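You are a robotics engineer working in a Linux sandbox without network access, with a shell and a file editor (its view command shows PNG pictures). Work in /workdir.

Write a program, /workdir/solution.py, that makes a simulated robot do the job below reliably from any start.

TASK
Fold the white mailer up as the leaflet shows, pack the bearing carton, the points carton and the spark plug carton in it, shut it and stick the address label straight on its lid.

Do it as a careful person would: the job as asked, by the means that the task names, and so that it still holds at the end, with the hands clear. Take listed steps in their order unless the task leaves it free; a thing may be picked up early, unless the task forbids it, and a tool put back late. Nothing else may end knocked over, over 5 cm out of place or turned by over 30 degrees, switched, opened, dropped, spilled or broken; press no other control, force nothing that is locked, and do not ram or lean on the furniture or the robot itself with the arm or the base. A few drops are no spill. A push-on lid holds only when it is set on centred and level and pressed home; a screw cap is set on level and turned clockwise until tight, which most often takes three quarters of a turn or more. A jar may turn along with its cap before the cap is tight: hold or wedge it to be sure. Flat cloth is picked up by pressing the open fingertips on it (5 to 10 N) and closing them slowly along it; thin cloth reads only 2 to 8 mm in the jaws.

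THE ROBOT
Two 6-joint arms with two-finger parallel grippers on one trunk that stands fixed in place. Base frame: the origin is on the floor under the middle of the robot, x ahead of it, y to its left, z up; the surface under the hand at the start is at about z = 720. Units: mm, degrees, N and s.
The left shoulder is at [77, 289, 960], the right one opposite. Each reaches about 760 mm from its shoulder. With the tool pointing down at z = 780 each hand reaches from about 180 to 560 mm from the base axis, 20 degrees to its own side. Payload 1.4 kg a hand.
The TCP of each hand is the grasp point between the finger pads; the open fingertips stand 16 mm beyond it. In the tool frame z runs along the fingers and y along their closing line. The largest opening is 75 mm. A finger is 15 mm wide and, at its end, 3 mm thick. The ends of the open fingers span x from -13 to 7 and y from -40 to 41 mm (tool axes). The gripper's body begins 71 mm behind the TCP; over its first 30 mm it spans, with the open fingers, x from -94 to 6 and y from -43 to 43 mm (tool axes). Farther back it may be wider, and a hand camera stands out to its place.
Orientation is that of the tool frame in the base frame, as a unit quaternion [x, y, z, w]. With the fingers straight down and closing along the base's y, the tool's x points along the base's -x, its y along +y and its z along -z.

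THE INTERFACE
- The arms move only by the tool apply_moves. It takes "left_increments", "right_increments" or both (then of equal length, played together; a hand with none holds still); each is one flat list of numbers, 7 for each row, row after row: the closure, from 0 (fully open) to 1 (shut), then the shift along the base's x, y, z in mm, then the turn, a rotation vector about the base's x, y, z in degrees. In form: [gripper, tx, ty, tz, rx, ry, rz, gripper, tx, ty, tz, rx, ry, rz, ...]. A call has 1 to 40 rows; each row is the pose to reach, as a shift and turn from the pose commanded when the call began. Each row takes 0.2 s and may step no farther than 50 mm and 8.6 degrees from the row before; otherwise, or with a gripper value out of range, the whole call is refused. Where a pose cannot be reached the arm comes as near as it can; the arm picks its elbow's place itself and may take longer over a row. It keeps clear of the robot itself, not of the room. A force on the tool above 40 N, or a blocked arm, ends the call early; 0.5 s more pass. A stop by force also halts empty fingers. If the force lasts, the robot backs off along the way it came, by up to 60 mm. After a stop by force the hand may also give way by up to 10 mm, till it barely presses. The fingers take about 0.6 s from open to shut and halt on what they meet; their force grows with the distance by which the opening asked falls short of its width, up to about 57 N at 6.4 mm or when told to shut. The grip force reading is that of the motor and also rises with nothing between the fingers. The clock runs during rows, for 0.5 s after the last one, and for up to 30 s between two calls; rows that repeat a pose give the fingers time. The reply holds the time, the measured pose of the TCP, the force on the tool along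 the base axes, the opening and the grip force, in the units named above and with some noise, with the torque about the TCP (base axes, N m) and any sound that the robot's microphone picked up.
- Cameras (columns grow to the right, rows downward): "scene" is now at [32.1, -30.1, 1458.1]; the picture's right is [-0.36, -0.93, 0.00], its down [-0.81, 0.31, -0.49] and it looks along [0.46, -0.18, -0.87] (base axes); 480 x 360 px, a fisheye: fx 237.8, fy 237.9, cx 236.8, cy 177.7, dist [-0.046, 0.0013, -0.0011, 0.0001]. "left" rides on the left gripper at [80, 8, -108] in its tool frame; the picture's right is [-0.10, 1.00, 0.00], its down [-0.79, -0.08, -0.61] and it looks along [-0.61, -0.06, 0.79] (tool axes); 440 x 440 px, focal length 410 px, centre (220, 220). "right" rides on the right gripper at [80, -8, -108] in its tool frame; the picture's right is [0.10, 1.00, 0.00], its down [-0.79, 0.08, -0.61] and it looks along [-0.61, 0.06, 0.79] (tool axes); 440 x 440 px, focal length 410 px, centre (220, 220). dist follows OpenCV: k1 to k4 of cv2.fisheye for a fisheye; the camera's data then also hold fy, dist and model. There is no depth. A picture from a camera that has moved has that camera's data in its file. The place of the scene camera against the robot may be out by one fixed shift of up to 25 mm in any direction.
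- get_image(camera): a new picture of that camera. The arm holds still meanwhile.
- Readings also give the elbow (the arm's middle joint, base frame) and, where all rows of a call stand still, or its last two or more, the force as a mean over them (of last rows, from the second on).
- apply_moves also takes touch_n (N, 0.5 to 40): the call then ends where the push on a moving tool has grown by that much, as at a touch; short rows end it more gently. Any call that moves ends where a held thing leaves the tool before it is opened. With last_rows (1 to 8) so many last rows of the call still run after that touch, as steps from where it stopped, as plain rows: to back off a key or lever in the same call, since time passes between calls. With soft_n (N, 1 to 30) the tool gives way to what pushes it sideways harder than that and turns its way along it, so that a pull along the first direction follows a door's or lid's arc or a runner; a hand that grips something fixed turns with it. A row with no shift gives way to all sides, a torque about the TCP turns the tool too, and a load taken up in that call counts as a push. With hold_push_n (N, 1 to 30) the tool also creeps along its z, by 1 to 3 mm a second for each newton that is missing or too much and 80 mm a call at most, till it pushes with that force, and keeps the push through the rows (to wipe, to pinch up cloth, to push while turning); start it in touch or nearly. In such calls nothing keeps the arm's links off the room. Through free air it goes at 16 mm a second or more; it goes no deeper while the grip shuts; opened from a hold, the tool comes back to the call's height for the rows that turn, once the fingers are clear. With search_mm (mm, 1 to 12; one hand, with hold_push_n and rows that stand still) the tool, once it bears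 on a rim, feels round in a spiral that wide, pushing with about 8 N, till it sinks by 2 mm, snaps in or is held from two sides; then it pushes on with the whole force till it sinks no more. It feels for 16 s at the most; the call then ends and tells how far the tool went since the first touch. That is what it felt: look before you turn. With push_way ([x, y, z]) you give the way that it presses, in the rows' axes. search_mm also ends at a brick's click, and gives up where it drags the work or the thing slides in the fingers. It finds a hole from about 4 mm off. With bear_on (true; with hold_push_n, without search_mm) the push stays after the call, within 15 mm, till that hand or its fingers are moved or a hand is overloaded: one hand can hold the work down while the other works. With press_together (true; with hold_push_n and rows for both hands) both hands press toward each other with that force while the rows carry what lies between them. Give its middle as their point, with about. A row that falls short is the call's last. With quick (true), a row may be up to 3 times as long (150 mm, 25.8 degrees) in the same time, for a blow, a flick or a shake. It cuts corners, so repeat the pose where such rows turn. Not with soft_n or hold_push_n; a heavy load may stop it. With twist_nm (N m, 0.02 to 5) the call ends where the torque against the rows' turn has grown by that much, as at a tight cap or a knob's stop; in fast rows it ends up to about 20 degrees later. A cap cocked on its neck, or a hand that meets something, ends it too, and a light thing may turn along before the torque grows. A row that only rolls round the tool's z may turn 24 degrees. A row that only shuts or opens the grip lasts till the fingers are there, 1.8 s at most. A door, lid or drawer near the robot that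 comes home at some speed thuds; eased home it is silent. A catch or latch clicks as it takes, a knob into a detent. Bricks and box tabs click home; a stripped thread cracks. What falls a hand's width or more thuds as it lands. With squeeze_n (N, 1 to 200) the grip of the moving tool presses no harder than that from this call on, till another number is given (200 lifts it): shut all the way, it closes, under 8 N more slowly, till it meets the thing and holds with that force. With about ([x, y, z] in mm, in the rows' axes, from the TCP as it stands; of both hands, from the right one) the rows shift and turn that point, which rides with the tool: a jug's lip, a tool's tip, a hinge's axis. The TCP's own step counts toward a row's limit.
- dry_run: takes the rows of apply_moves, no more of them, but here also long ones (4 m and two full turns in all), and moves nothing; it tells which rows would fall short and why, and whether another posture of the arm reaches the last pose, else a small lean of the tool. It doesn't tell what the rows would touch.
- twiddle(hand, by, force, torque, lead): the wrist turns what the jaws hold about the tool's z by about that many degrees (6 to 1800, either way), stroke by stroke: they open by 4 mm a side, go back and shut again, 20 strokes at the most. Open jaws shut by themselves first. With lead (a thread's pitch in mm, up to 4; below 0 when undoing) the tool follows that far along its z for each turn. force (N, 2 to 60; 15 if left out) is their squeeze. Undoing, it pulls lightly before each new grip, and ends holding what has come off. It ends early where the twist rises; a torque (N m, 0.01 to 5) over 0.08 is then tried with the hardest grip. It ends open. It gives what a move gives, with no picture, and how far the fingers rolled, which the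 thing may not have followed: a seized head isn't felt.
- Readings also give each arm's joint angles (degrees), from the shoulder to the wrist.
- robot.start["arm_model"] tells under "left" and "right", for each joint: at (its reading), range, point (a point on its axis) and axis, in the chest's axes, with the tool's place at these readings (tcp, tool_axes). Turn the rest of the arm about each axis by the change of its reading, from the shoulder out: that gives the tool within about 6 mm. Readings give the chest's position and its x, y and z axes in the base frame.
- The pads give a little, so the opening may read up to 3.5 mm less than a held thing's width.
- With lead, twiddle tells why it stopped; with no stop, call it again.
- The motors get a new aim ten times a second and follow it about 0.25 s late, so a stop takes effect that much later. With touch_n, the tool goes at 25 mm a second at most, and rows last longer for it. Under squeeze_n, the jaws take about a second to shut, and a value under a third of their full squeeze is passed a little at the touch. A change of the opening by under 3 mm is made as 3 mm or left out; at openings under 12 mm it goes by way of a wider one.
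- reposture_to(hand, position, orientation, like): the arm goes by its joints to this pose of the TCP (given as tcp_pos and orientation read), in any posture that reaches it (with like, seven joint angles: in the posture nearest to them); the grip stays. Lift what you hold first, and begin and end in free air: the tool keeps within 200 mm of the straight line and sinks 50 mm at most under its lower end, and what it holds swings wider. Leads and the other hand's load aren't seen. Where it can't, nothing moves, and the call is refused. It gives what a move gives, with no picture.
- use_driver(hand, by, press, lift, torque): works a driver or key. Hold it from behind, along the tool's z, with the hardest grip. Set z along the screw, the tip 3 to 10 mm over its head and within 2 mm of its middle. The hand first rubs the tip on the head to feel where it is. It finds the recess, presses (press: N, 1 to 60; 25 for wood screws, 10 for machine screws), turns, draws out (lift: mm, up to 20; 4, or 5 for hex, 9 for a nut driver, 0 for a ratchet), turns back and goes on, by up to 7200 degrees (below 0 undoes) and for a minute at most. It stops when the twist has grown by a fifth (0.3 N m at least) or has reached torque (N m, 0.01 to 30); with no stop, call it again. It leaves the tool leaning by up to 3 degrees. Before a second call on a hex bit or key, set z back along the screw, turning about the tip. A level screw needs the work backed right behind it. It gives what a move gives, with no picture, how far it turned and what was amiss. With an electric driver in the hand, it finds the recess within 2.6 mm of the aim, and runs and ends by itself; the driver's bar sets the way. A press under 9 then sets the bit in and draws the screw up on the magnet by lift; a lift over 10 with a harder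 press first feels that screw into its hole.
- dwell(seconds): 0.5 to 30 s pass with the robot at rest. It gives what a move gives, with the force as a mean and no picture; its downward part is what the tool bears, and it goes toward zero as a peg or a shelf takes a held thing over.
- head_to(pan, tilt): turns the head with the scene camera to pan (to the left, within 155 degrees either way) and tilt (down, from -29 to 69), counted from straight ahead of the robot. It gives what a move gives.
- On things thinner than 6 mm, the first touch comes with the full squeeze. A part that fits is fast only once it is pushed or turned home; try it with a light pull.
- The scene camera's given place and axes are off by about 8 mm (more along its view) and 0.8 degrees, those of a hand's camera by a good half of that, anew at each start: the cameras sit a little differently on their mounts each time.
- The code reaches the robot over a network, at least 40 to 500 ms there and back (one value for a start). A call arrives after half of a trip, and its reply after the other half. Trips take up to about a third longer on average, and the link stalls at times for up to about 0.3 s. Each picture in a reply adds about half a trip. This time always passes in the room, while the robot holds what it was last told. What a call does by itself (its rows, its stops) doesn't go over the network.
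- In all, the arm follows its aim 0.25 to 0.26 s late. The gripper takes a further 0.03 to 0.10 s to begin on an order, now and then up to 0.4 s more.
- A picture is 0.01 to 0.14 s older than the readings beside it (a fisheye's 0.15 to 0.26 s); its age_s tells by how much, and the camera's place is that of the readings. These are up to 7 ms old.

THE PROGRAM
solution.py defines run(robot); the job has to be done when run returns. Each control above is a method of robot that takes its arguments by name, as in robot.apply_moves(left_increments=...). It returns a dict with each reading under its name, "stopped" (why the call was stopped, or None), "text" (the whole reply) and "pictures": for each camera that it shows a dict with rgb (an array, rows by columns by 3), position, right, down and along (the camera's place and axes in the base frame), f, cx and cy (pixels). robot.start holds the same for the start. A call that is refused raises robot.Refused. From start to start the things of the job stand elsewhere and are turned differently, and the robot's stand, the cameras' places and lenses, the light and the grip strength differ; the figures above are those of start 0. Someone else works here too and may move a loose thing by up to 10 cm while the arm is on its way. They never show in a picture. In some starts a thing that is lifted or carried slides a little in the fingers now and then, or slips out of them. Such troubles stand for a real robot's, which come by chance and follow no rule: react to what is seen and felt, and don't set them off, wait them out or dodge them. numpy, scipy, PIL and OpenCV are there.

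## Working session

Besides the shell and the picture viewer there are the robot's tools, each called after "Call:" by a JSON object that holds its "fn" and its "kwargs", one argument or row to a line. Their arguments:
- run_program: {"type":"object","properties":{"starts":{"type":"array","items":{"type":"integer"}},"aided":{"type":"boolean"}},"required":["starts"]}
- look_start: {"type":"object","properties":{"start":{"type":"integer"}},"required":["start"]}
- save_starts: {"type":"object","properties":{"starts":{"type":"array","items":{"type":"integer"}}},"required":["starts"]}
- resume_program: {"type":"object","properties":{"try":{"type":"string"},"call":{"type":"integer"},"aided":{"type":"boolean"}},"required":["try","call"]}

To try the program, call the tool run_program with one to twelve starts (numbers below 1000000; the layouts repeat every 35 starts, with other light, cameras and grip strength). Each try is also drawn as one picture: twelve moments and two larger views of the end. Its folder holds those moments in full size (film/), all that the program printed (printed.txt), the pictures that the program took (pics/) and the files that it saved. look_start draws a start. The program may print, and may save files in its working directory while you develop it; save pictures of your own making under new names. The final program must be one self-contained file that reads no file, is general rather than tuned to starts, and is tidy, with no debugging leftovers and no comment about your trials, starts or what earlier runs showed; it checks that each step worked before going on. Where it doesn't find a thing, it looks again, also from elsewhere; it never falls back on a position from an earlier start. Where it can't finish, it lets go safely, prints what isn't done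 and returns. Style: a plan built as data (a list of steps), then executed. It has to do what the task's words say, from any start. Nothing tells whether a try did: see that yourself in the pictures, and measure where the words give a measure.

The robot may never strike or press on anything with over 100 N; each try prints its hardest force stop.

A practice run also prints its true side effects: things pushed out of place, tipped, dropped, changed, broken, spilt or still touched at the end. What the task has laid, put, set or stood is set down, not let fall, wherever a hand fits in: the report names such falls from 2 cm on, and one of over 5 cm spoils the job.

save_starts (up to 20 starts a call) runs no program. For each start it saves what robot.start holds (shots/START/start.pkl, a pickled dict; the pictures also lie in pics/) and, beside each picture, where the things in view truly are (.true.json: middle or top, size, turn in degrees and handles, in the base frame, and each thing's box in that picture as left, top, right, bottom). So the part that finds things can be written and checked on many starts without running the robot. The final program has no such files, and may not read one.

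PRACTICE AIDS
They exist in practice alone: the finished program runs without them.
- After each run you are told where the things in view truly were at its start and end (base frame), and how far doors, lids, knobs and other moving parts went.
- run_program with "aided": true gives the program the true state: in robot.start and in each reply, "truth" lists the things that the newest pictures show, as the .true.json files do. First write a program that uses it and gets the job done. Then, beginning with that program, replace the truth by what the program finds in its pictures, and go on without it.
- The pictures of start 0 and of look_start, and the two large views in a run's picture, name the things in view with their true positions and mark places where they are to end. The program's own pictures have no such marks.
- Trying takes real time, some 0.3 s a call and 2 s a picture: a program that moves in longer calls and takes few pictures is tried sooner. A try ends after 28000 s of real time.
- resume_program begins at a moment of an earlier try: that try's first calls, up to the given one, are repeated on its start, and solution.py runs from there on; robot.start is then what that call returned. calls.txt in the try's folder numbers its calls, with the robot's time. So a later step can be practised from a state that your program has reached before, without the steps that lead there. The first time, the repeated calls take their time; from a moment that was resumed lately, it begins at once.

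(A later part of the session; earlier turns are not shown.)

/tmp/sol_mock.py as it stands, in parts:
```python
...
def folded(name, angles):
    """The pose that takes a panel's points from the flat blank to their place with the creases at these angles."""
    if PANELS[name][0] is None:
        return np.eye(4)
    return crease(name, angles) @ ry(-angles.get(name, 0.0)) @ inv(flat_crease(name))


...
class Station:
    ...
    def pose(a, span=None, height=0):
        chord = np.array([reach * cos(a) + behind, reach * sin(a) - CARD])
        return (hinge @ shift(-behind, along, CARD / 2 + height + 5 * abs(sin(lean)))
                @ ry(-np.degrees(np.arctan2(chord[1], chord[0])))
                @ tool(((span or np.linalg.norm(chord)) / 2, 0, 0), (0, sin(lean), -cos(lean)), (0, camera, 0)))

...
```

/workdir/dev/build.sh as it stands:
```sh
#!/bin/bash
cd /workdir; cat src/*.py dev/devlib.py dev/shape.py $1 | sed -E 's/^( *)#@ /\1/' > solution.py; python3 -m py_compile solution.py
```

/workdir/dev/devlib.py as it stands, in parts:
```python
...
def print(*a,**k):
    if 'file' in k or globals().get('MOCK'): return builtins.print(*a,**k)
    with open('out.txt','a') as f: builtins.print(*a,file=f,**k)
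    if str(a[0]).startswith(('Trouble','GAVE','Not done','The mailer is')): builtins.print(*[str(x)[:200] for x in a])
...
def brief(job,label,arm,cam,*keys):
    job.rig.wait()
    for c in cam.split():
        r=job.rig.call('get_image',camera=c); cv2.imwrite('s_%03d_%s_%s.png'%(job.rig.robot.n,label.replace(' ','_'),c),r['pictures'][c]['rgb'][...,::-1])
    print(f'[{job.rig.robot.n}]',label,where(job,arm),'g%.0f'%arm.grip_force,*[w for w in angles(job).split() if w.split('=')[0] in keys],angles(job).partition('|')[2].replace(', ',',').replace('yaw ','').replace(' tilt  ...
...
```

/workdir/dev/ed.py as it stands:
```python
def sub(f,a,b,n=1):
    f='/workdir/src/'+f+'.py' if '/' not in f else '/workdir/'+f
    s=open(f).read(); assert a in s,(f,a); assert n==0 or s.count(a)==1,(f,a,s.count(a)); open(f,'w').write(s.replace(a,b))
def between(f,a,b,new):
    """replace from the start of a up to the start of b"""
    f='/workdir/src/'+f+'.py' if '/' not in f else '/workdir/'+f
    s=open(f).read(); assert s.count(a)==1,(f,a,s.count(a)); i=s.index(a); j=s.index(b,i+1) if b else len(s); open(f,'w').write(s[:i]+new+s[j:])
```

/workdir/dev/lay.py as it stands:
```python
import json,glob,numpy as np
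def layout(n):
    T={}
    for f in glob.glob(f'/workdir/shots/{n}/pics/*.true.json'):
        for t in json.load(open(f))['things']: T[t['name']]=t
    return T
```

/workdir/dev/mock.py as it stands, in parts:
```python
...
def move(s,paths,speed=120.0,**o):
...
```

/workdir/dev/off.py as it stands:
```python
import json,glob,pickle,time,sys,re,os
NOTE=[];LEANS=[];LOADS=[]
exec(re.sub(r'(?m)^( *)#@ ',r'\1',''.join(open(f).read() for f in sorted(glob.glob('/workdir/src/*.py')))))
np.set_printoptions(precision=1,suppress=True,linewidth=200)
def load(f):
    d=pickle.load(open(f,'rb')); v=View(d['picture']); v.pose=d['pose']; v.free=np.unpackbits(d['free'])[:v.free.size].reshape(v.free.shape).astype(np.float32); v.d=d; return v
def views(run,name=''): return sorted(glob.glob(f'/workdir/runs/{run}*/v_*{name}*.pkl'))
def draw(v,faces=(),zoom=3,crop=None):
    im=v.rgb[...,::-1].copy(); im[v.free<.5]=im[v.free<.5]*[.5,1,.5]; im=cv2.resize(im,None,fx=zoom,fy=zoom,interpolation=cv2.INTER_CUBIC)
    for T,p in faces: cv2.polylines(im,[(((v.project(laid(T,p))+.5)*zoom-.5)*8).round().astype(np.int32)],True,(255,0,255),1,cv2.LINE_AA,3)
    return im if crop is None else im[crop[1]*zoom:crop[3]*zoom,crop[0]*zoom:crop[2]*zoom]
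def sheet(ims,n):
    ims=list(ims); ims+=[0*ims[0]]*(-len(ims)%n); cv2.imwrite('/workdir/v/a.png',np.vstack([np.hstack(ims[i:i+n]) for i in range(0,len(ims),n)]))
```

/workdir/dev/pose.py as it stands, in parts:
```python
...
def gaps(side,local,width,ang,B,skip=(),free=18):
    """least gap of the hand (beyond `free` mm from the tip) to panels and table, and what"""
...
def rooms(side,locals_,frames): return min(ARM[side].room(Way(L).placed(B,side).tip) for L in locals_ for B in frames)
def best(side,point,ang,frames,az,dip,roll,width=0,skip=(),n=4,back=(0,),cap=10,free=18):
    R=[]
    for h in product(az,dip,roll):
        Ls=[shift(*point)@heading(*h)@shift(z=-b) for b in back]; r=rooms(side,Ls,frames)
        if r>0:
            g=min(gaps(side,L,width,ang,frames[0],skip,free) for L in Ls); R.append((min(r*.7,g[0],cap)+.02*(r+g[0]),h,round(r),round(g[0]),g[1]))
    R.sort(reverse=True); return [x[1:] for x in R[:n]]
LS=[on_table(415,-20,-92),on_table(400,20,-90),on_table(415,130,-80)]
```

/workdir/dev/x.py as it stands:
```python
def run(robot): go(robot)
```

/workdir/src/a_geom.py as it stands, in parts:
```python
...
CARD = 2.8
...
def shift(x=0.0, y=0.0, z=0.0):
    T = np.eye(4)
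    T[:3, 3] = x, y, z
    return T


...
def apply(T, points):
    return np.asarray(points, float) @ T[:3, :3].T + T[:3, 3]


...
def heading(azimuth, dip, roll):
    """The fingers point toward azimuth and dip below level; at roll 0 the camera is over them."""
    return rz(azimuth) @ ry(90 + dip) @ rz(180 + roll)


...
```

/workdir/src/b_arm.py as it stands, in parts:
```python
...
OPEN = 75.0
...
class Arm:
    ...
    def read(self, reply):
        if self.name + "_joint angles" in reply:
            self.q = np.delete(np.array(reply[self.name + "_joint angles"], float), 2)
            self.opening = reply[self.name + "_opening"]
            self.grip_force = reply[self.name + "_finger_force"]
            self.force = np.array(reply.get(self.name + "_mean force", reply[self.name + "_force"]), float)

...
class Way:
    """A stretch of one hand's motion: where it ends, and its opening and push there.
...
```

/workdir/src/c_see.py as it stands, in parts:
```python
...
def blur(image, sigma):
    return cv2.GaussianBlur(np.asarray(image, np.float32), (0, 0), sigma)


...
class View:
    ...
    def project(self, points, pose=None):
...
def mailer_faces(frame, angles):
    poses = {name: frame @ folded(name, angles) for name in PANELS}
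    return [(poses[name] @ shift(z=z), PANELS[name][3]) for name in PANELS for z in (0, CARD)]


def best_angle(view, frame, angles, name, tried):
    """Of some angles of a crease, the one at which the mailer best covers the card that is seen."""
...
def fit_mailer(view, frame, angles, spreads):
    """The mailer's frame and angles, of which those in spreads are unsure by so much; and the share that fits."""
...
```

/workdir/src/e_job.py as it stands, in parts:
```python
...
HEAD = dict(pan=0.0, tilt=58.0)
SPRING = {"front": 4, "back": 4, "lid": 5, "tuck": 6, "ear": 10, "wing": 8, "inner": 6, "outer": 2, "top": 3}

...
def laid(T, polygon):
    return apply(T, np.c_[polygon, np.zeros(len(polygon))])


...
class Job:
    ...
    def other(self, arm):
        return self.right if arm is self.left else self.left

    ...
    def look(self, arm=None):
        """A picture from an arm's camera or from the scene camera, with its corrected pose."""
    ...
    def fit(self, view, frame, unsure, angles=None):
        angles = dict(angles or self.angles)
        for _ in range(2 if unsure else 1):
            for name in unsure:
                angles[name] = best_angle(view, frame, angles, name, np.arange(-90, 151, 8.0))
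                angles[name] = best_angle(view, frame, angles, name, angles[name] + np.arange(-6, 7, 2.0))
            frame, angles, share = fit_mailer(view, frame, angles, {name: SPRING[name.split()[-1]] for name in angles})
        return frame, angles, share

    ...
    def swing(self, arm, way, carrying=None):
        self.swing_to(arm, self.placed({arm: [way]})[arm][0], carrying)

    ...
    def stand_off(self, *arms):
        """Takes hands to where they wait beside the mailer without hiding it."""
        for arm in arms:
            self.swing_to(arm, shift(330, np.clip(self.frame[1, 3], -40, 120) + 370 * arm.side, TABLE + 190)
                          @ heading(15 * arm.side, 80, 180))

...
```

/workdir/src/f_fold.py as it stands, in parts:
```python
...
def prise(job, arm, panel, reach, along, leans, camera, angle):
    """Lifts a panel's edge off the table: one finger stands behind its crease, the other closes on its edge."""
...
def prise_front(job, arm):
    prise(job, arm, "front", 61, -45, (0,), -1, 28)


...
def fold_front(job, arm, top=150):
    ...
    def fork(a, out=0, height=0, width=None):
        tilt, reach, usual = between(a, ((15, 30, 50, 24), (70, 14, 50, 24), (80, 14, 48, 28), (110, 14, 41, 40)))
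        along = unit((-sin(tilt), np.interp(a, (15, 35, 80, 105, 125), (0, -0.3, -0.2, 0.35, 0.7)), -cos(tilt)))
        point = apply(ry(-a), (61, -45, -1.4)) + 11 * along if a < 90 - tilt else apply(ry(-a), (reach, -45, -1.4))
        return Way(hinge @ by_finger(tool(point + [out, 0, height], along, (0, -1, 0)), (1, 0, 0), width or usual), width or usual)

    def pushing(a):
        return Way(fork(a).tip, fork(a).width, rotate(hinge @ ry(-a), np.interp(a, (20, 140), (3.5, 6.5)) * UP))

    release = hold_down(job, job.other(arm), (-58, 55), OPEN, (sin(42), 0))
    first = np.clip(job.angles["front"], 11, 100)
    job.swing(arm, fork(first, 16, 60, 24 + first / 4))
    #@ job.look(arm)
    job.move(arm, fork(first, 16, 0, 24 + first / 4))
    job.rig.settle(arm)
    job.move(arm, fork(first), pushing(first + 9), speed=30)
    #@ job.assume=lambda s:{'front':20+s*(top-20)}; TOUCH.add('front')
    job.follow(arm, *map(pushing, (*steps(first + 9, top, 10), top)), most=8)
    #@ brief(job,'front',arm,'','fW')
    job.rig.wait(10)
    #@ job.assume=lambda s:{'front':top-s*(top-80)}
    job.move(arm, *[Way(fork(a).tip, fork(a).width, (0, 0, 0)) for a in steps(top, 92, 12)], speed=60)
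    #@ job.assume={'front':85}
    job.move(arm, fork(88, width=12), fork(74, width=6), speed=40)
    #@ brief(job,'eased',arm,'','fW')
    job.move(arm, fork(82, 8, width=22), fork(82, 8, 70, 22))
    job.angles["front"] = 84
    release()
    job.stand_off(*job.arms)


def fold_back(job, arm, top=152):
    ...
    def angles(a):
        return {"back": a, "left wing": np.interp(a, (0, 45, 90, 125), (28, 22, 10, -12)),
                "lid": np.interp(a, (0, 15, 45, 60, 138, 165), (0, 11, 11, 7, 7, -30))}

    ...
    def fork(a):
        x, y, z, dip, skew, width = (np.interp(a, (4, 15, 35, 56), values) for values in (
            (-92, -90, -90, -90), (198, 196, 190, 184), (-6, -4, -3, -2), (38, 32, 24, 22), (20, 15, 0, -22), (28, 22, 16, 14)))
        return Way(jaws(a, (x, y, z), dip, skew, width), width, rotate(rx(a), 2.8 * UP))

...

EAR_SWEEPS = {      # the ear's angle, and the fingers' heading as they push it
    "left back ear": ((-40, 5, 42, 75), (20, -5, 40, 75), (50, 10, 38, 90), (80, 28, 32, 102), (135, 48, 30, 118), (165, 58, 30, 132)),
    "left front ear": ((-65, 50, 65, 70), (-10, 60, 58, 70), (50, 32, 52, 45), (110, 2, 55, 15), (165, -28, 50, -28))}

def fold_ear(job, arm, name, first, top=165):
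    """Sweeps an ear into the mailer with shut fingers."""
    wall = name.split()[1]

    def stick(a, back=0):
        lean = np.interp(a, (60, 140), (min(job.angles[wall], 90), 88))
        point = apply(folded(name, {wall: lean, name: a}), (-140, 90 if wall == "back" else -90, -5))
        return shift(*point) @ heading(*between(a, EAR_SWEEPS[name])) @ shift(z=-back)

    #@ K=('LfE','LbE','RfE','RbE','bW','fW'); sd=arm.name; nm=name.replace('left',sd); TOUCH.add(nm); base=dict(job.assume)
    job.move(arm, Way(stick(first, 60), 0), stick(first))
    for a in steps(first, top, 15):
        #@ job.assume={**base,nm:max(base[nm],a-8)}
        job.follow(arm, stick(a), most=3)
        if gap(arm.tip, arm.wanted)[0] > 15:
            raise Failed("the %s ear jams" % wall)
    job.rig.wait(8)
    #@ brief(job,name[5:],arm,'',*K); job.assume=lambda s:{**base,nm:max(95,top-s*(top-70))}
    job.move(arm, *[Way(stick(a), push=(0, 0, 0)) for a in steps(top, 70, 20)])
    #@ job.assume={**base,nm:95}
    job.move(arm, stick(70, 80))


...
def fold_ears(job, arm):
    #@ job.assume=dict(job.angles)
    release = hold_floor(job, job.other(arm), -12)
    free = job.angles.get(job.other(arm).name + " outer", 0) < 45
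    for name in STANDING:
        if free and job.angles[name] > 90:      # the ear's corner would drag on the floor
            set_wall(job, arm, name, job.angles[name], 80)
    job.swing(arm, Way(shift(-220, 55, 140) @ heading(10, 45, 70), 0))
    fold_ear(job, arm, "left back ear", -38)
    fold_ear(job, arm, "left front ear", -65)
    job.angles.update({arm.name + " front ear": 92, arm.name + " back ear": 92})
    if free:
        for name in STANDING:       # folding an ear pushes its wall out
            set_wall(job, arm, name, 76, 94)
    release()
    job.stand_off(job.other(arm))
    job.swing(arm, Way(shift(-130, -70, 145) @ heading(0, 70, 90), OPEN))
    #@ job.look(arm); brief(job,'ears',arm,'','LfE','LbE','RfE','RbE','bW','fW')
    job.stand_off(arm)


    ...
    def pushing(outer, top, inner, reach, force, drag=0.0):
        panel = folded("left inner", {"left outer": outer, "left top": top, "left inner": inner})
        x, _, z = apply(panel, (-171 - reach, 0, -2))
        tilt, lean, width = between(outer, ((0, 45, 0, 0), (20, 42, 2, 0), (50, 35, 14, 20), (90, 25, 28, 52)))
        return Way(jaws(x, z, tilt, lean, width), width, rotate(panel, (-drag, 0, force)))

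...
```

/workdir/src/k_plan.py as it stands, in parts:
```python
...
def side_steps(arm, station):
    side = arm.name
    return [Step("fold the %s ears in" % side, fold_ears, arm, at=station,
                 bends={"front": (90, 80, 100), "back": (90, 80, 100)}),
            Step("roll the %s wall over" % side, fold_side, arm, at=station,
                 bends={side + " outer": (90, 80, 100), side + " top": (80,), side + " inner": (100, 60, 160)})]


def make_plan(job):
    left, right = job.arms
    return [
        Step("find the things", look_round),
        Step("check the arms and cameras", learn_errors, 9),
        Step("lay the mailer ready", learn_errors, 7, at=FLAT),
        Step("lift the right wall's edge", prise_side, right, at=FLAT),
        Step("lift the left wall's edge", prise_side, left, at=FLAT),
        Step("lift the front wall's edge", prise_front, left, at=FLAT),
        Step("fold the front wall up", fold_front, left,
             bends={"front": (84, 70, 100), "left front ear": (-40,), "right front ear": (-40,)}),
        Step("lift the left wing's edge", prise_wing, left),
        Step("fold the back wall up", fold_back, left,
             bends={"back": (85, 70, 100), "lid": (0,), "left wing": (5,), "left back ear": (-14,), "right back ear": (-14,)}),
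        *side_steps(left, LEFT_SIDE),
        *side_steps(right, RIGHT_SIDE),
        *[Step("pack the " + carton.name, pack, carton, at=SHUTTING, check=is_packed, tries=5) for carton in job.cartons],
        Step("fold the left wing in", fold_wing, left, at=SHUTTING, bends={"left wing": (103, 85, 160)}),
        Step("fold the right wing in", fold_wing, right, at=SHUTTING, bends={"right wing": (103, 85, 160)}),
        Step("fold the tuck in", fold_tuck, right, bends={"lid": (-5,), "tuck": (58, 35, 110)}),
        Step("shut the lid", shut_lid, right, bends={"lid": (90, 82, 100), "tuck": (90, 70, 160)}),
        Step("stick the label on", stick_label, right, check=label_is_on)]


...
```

View /workdir/v/a.png

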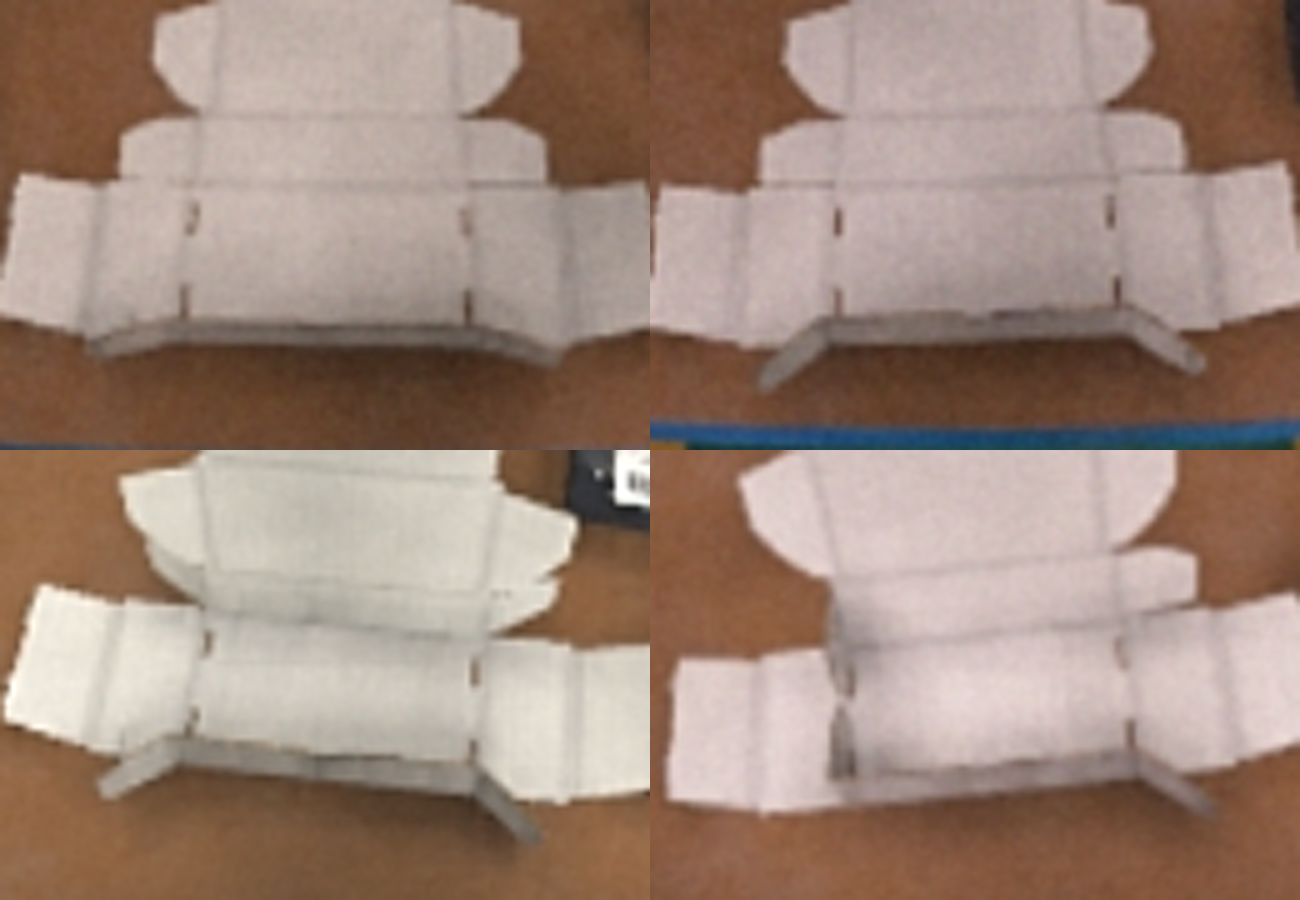

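```bash
cd /workdir; cat > dev/ang.py <<'EOF'
exec(open('/workdir/dev/off.py').read())
def tr(v): return {' '.join(w for w in n.split()[2:] if w not in('wall','flap') and not(w=='lid' and 'lid ' in n)):t['now'] for n,t in v.d['truth'].items() if 'now' in t}
def data():
    out=[]; last=None
    for f in [f for r in os.environ.get('R','075 079 083 080 081').split() for f in views(r,'scene')]:
        d=pickle.load(open(f,'rb'))
        if d['frame'] is None or not d['truth'] or d['angles'].get('front',0)<45: continue
        v=load(f); A=tr(v); key=(f[14:25],tuple(round(a/4) for a in A.values()))
        if key!=last: out.append((f[14:-10],v,A))
        last=key
    return out
EOF
cat > dev/t.py <<'EOF'
exec(open('/workdir/dev/ang.py').read())
def lines(view,frame,angles):
    faces=mailer_faces(frame,angles)[::2]
    mask=np.zeros(np.multiply(view.free.shape,2),np.uint8)
    for T,polygon in sorted(faces,key=lambda f:-np.linalg.norm(laid(*f).mean(0)-view.pose[:3,3])):
        uv=[np.round(((view.project(laid(T@shift(z=CARD/2),polygon))+.5)*2-.5)*8).astype(np.int32)]
        cv2.fillPoly(mask,uv,1,shift=3); cv2.polylines(mask,uv,True,2,shift=3)
    return mask
def evidence(view,cap,bias):
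    L=cv2.resize(np.log(view.light)+view.blue,None,fx=2,fy=2,interpolation=cv2.INTER_CUBIC)
    g=np.hypot(*np.gradient(blur(L,.8)))*4; ridge=cv2.morphologyEx(L,cv2.MORPH_BLACKHAT,np.ones((7,7),np.uint8))
    e=np.minimum(g+2*ridge,cap)/cap-bias
    card=np.clip((view.blue-view.red)/0.63,0,1)*(view.light>0.75)
    up=lambda x:cv2.resize(x.astype(np.float32),None,fx=2,fy=2)
    return up((card-.55)*view.free),e*up(view.free)
D=data(); print(len(D))
res={}
for n,v,A in D:
    ang={**v.d['angles'],**A}; fr,ang2,share=fit_mailer(v,v.d['frame'],ang,{k:.1 for k in ang})
    ev={p:evidence(v,*p) for p in ((.3,.4),(.5,.3),(.8,.25))}; row=''
    for name in ('front','back','left front ear','left back ear'):
        if name not in A or A[name]==0: continue
        tried=np.arange(-60,151,3.); M=[lines(v,fr,{**ang,name:a}) for a in tried]
        for p,(c,e) in ev.items():
            for w in (0,1.5,4):
                b=tried[np.argmax([c[m>0].sum()+w*e[m==2].sum() for m in M])]; res.setdefault((name,p,w),[]).append(b-A[name])
for k,e in res.items(): e=np.array(e); print(k,len(e),'med %.1f'%np.median(e),'p75 %.1f'%np.percentile(abs(e),75),'bad',(abs(e)>12).sum())
EOF
python3 dev/t.py
```

```text
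61
('left front ear', (0.3, 0.4), 0) 58 med -1.8 p75 4.8 bad 5
('left front ear', (0.3, 0.4), 1.5) 58 med -1.8 p75 4.3 bad 1
('left front ear', (0.3, 0.4), 4) 58 med -1.9 p75 4.3 bad 1
('left front ear', (0.5, 0.3), 0) 58 med -1.8 p75 4.8 bad 5
('left front ear', (0.5, 0.3), 1.5) 58 med -1.8 p75 3.5 bad 3
('left front ear', (0.5, 0.3), 4) 58 med -1.8 p75 3.5 bad 3
('left front ear', (0.8, 0.25), 0) 58 med -1.8 p75 4.8 bad 5
('left front ear', (0.8, 0.25), 1.5) 58 med -2.1 p75 4.0 bad 1
('left front ear', (0.8, 0.25), 4) 58 med -2.2 p75 3.6 bad 1
('front', (0.3, 0.4), 0) 24 med -0.1 p75 1.6 bad 1
('front', (0.3, 0.4), 1.5) 24 med 1.5 p75 2.9 bad 4
('front', (0.3, 0.4), 4) 24 med -0.9 p75 20.2 bad 8
('front', (0.5, 0.3), 0) 24 med -0.1 p75 1.6 bad 1
('front', (0.5, 0.3), 1.5) 24 med 1.5 p75 2.9 bad 5
('front', (0.5, 0.3), 4) 24 med -25.5 p75 29.4 bad 19
('front', (0.8, 0.25), 0) 24 med -0.1 p75 1.6 bad 1
('front', (0.8, 0.25), 1.5) 24 med 1.3 p75 2.9 bad 5
('front', (0.8, 0.25), 4) 24 med -27.7 p75 29.4 bad 23
('left back ear', (0.3, 0.4), 0) 22 med 1.1 p75 2.7 bad 2
('left back ear', (0.3, 0.4), 1.5) 22 med 2.0 p75 2.9 bad 1
('left back ear', (0.3, 0.4), 4) 22 med 2.4 p75 2.9 bad 1
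('left back ear', (0.5, 0.3), 0) 22 med 1.1 p75 2.7 bad 2
('left back ear', (0.5, 0.3), 1.5) 22 med 2.0 p75 2.9 bad 1
('left back ear', (0.5, 0.3), 4) 22 med 2.4 p75 5.2 bad 1
('left back ear', (0.8, 0.25), 0) 22 med 1.1 p75 2.7 bad 2
('left back ear', (0.8, 0.25), 1.5) 22 med 2.4 p75 2.9 bad 1
('left back ear', (0.8, 0.25), 4) 22 med 2.4 p75 5.9 bad 1
('back', (0.3, 0.4), 0) 15 med -10.4 p75 32.9 bad 7
('back', (0.3, 0.4), 1.5) 15 med -4.4 p75 29.8 bad 7
('back', (0.3, 0.4), 4) 15 med -1.3 p75 23.5 bad 5
('back', (0.5, 0.3), 0) 15 med -10.4 p75 32.9 bad 7
('back', (0.5, 0.3), 1.5) 15 med -4.4 p75 29.8 bad 7
('back', (0.5, 0.3), 4) 15 med -1.3 p75 23.5 bad 5
('back', (0.8, 0.25), 0) 15 med -10.4 p75 32.9 bad 7
('back', (0.8, 0.25), 1.5) 15 med -4.4 p75 29.8 bad 7
('back', (0.8, 0.25), 4) 15 med -1.3 p75 26.5 bad 5
```

```bash
cd /workdir; dev/build.sh dev/x.py; cat > dev/t.py <<'EOF'
exec(open('/workdir/dev/pose.py').read())
for a,e in ((-68,-45),(-60,-45),(-40,-35),(-20,-15)):
    ang={'front':85,'back':85,'left back ear':e,'left inner':19,'left wing':5,'left front ear':-38}
    pt=apply(folded('left back ear',{'back':85,'left back ear':a}),(-140,90,-5))
    print(a,pt.round(),best(1,pt,ang,LS,range(-40,21,10),range(24,60,8),range(30,151,15),back=(0,30,60) if a<-50 else (0,),n=4))
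    L=shift(*pt)@heading(5,42,75); print('   now',rooms(1,[L],LS),gaps(1,L,0,ang,LS[0]))
EOF
python3 dev/t.py
```

```text
-68 [-109.  104.   26.] [((0, 56, 120), 20, 1, 'left back ear@30'), ((10, 48, 60), 44, 0, 'left back ear@22'), ((20, 48, 75), 47, 0, 'left back ear@31'), ((20, 56, 90), 48, -1, 'left back ear@27')]
   now 34.832019338799455 (np.float64(-0.6550534535489887), 'left back ear@27')
-60 [-114.  102.   26.] [((20, 48, 120), 48, 0, 'left back ear@26'), ((10, 56, 60), 42, 0, 'left back ear@27'), ((20, 40, 90), 39, 0, 'left back ear@27'), ((10, 48, 75), 43, -1, 'left back ear@24')]
   now 35.56563974652132 (np.float64(-0.78449919066398), 'left back ear@24')
-40 [-126.   95.   27.] [((10, 40, 60), 38, 0, 'left back ear@20'), ((20, 56, 60), 55, 0, 'left back ear@20'), ((20, 48, 105), 48, 0, 'left back ear@19'), ((10, 48, 30), 40, 0, 'left back ear@20')]
   now 38.847667502880654 (np.float64(-0.703520376839314), 'left back ear@22')
-20 [-135.   84.   28.] [((-10, 56, 90), 15, 1, 'left back ear@24'), ((-10, 48, 90), 12, 1, 'left back ear@24'), ((-10, 40, 90), 5, 1, 'left back ear@24'), ((10, 40, 90), 38, 0, 'left back ear@23')]
   now 39.63612808290559 (np.float64(-0.2427672406967627), 'left back ear@20')
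```

```bash
cd /workdir; cat > dev/t.py <<'EOF'
exec(open('/workdir/dev/pose.py').read())
for a,r,z in ((-70,50,34),(-65,56,32),(-75,56,32)):
    e=-45; ang={'front':85,'back':85,'left back ear':e,'left inner':19,'left wing':5,'left front ear':-38}
    pt=apply(folded('left back ear',{'back':85,'left back ear':a}),(-100-r,61.5+z,-5))
    print(a,pt.round(),best(1,pt,ang,LS,range(-20,21,10),range(32,64,8),range(45,121,15),back=(0,20,40,60),n=3,free=0))
    for h in ((5,42,75),(0,48,75)):
        L=shift(*pt)@heading(*h); print('   now',round(rooms(1,[L],LS)),min(gaps(1,L@shift(z=-b),0,ang,LS[0],free=0) for b in (0,20,40)))
EOF
python3 dev/t.py
```

```text
-70 [-111.  114.   31.] [((0, 48, 120), 16, 8, 'left back ear@27'), ((0, 56, 120), 11, 10, 'left back ear@26'), ((10, 56, 120), 30, 6, 'left wing@89')]
   now 29 (np.float64(-0.600661836050374), 'left back ear@29')
   now 15 (np.float64(1.7629977788591118), 'left back ear@29')
-65 [-118.  118.   29.] [((0, 48, 120), 12, 8, 'left back ear@24'), ((10, 56, 120), 28, 7, 'left back ear@23'), ((0, 40, 120), 13, 7, 'left back ear@5')]
   now 26 (np.float64(1.289592757807628), 'left back ear@26')
   now 11 (np.float64(3.319104845329218), 'left back ear@26')
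-75 [-108.  120.   28.] [((10, 56, 120), 26, 12, 'left back ear@29'), ((10, 48, 120), 33, 10, 'left back ear@34'), ((10, 56, 105), 25, 9, 'left back ear@32')]
   now 25 (np.float64(1.6719329139877779), 'left back ear@32')
   now 9 (np.float64(5.3139775690372595), 'left back ear@32')
```

```bash
cd /workdir/dev; python3 - <<'EOF'
from ed import *
between('f_fold','EAR_SWEEPS = {','def fold_ear(','''EAR_SWEEPS = {      # the ear's angle, how far out on it the fingers push, and their heading
    "left back ear": ((-72, 54, 6, 52, 120), (-30, 46, 2, 46, 100), (20, 40, -5, 40, 75), (50, 40, 10, 38, 90),
                      (80, 40, 28, 32, 102), (135, 40, 48, 30, 118), (165, 40, 58, 30, 132)),
    "left front ear": ((-65, 40, 50, 65, 70), (-10, 40, 60, 58, 70), (50, 40, 32, 52, 45), (110, 40, 2, 55, 15),
                       (165, 40, -28, 50, -28))}


''')
sub('f_fold','def fold_ear(job, arm, name, first, top=165):','def fold_ear(job, arm, name):')
sub('f_fold','''    wall = name.split()[1]

''','''    wall, (first, *_, top) = name.split()[1], [row[0] for row in EAR_SWEEPS[name]]

''')
sub('f_fold','''        point = apply(folded(name, {wall: lean, name: a}), (-140, 90 if wall == "back" else -90, -5))
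        return shift(*point) @ heading(*between(a, EAR_SWEEPS[name])) @ shift(z=-back)''','''        reach, *turns = between(a, EAR_SWEEPS[name])
        point = apply(folded(name, {wall: lean, name: a}), (-100 - reach, 90 if wall == "back" else -90, -5))
        return shift(*point) @ heading(*turns) @ shift(z=-back)''')
sub('f_fold','''    job.swing(arm, Way(shift(-220, 55, 140) @ heading(10, 45, 70), 0))
    fold_ear(job, arm, "left back ear", -38)
    fold_ear(job, arm, "left front ear", -65)''','''    job.swing(arm, Way(shift(-190, 110, 130) @ heading(6, 52, 120), 0))
    fold_ear(job, arm, "left back ear")
    fold_ear(job, arm, "left front ear")''')
sub('f_fold','''    job.stand_off(job.other(arm))
    job.swing(arm, Way(shift(-130, -70, 145) @ heading(0, 70, 90), OPEN))
    #@ job.look(arm); brief(job,'ears',arm,'','LfE','LbE','RfE','RbE','bW','fW')
    job.stand_off(arm)
''','''    job.stand_off(*job.arms)
    #@ brief(job,'ears',arm,'scene','LfE','LbE','RfE','RbE','bW','fW')
''')
sub('e_job','''SPRING = {"front": 4, "back": 4, "lid": 5, "tuck": 6, "ear": 10, "wing": 8, "inner": 6, "outer": 2, "top": 3}''',
'''CREASES = {      # how far each kind may have sprung since it was last seen, and the angles that it may stand at
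    "front": (4, 0, 100), "back": (4, 0, 100), "lid": (5, -60, 100), "tuck": (6, 0, 140), "ear": (10, -60, 100),
    "wing": (8, -30, 140), "inner": (6, 0, 110), "outer": (2, 0, 100), "top": (3, 0, 100)}''')
sub('e_job','''                angles[name] = best_angle(view, frame, angles, name, np.arange(-90, 151, 8.0))''','''                angles[name] = best_angle(view, frame, angles, name, np.arange(*CREASES[name.split()[-1]][1:], 8.0))''')
sub('e_job','{name: SPRING[name.split()[-1]] for name in angles}','{name: CREASES[name.split()[-1]][0] for name in angles}')
sub('k_plan','''bends={"front": (84, 70, 100), "left front ear": (-40,), "right front ear": (-40,)}''','''bends={"left front ear": (-30,), "right front ear": (-30,), "front": (84, 68, 110)}''')
sub('k_plan','''bends={"back": (85, 70, 100), "lid": (0,), "left wing": (5,), "left back ear": (-14,), "right back ear": (-14,)}''','''bends={"left wing": (5,), "left back ear": (-20,), "right back ear": (-20,), "back": (85, 68, 110), "lid": (0,)}''')
sub('k_plan','''bends={"front": (90, 80, 100), "back": (90, 80, 100)}''','''bends={side + " front ear": (92, 40, 120), side + " back ear": (92, 40, 120),
                        "front": (90, 74, 110), "back": (90, 74, 110)}''')
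EOF
./build.sh dev/x.py; cd ..; V=2 python3 -u dev/mock.py 17 9 9 | cut -c1-170;  V=1 python3 -u dev/mock.py 17,14,27 11 11 | cut -c1-170
```

```text
#### layout 17 [(416, 20, -90), (415, 10, -90), (395, 10, -90), (440, 0, -90)]
  == 9 fold the left ears in
    fold_ears1816/fold_ear1770: [l left front ear:f2@27 3]
    fold_ear1773: [l left front ear:f2@23 1]
    fold_ear1773: [l left front ear:f2@20 -1]
    set_wall1797: true 11 plate/plate BLOCK 1 l 4.0
    fold_ears1820/set_wall1802: true 14 plate/plate
    set_wall1797: [l lid:f1@-0 -1] [l left wing:f2@11 -1] [l lid:f2@-0 -1] [l left wing:f1@23 -1]
    fold_ears1820/set_wall1802: [l lid:f1@6 0] [l left wing:f1@22 -1] [l lid:f2@1 -1]
   6 s
#### layout 17 [(416, 20, -90), (415, 10, -90), (395, 10, -90), (440, 0, -90)]
  == 11 fold the right ears in
    shove right [395.  10.] -90
   3 s
#### layout 14 [(386, 150, -70), (415, 10, -90), (395, 70, -88), (440, 0, -90)]
  == 11 fold the right ears in
    shove right [395.  70.] -88
   3 s
#### layout 27 [(416, 20, -90), (415, 10, -90), (395, 110, -87), (440, 0, -90)]
  == 11 fold the right ears in
    shove left [395. 110.] -87
   3 s
```

```bash
cd /workdir/dev; python3 - <<'EOF'
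from ed import *
sub('f_fold','prise(job, arm, "front", 61, -45, (0,), -1, 28)','prise(job, arm, "front", 61, -45, (0,), -1, 33)')
sub('f_fold','''    job.move(arm, fork(first), pushing(first + 9), speed=30)''','''    job.move(arm, fork(first, 12, -3), fork(first, 0, -3), pushing(first + 9), speed=30)''')
EOF
./build.sh dev/x.py; cd ..; V=1 python3 -u dev/mock.py 17,14,27,6,8 5 6 | cut -c1-170
```

```text
#### layout 17 [(416, 20, -90), (415, 10, -90), (395, 10, -90), (440, 0, -90)]
  == 5 lift the front wall's edge
    prise_fro1598/prise1580: [l LOAD -13]
    prise_fro1598/prise1584: [l LOAD -12]
  == 6 fold the front wall up
    fold_fron1652: cmd 37 plate/plate true 14 f1/f1 BLOCK 7 l 5.3
    do2182/fold_fron1658: cmd 35 plate/plate
    fold_fron1662/<lambda>1616: cmd 35 plate/plate
   2 s
#### layout 14 [(386, 150, -70), (415, 10, -90), (395, 70, -88), (440, 0, -90)]
  == 5 lift the front wall's edge
    prise_fro1598/prise1580: [l LOAD -13]
    prise_fro1598/prise1584: [l LOAD -12]
  == 6 fold the front wall up
    do2182/fold_fron1648:  lean left 8
    do2182/fold_fron1650:  lean left 7
    fold_fron1652: cmd 38 plate/link true 14 f1/f1
    fold_fron1662/<lambda>1616: cmd 34 plate/plate
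   3 s
#### layout 27 [(416, 20, -90), (415, 10, -90), (395, 110, -87), (440, 0, -90)]
  == 5 lift the front wall's edge
    prise_fro1598/prise1580: [l LOAD -13]
    prise_fro1598/prise1584: [l LOAD -12]
  == 6 fold the front wall up
    fold_fron1652: cmd 37 plate/plate true 14 f1/f1 BLOCK 7 l 5.3
    do2182/fold_fron1658: cmd 35 plate/plate
    fold_fron1662/<lambda>1616: cmd 35 plate/plate
   2 s
#### layout 6 [(404, 20, -90), (409, 50, -87), (389, 140, -86), (440, 40, -90)]
  == 5 lift the front wall's edge
    prise_fro1598/prise1580: [l LOAD -13]
    prise_fro1598/prise1584: [l LOAD -12]
  == 6 fold the front wall up
    do2182/fold_fron1648:  lean left 5
    fold_fron1652: cmd 35 plate/plate true 14 f1/f1
    do2182/fold_fron1658: cmd 33 plate/plate
    fold_fron1662/<lambda>1616: cmd 35 plate/plate
   2 s
#### layout 8 [(416, 20, -90), (415, 10, -90), (395, 40, -89), (440, 0, -90)]
  == 5 lift the front wall's edge
    prise_fro1598/prise1580: [l LOAD -13]
    prise_fro1598/prise1584: [l LOAD -12]
  == 6 fold the front wall up
    fold_fron1652: cmd 37 plate/plate true 14 f1/f1 BLOCK 7 l 5.3
    do2182/fold_fron1658: cmd 35 plate/plate
    fold_fron1662/<lambda>1616: cmd 35 plate/plate
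   2 s
```

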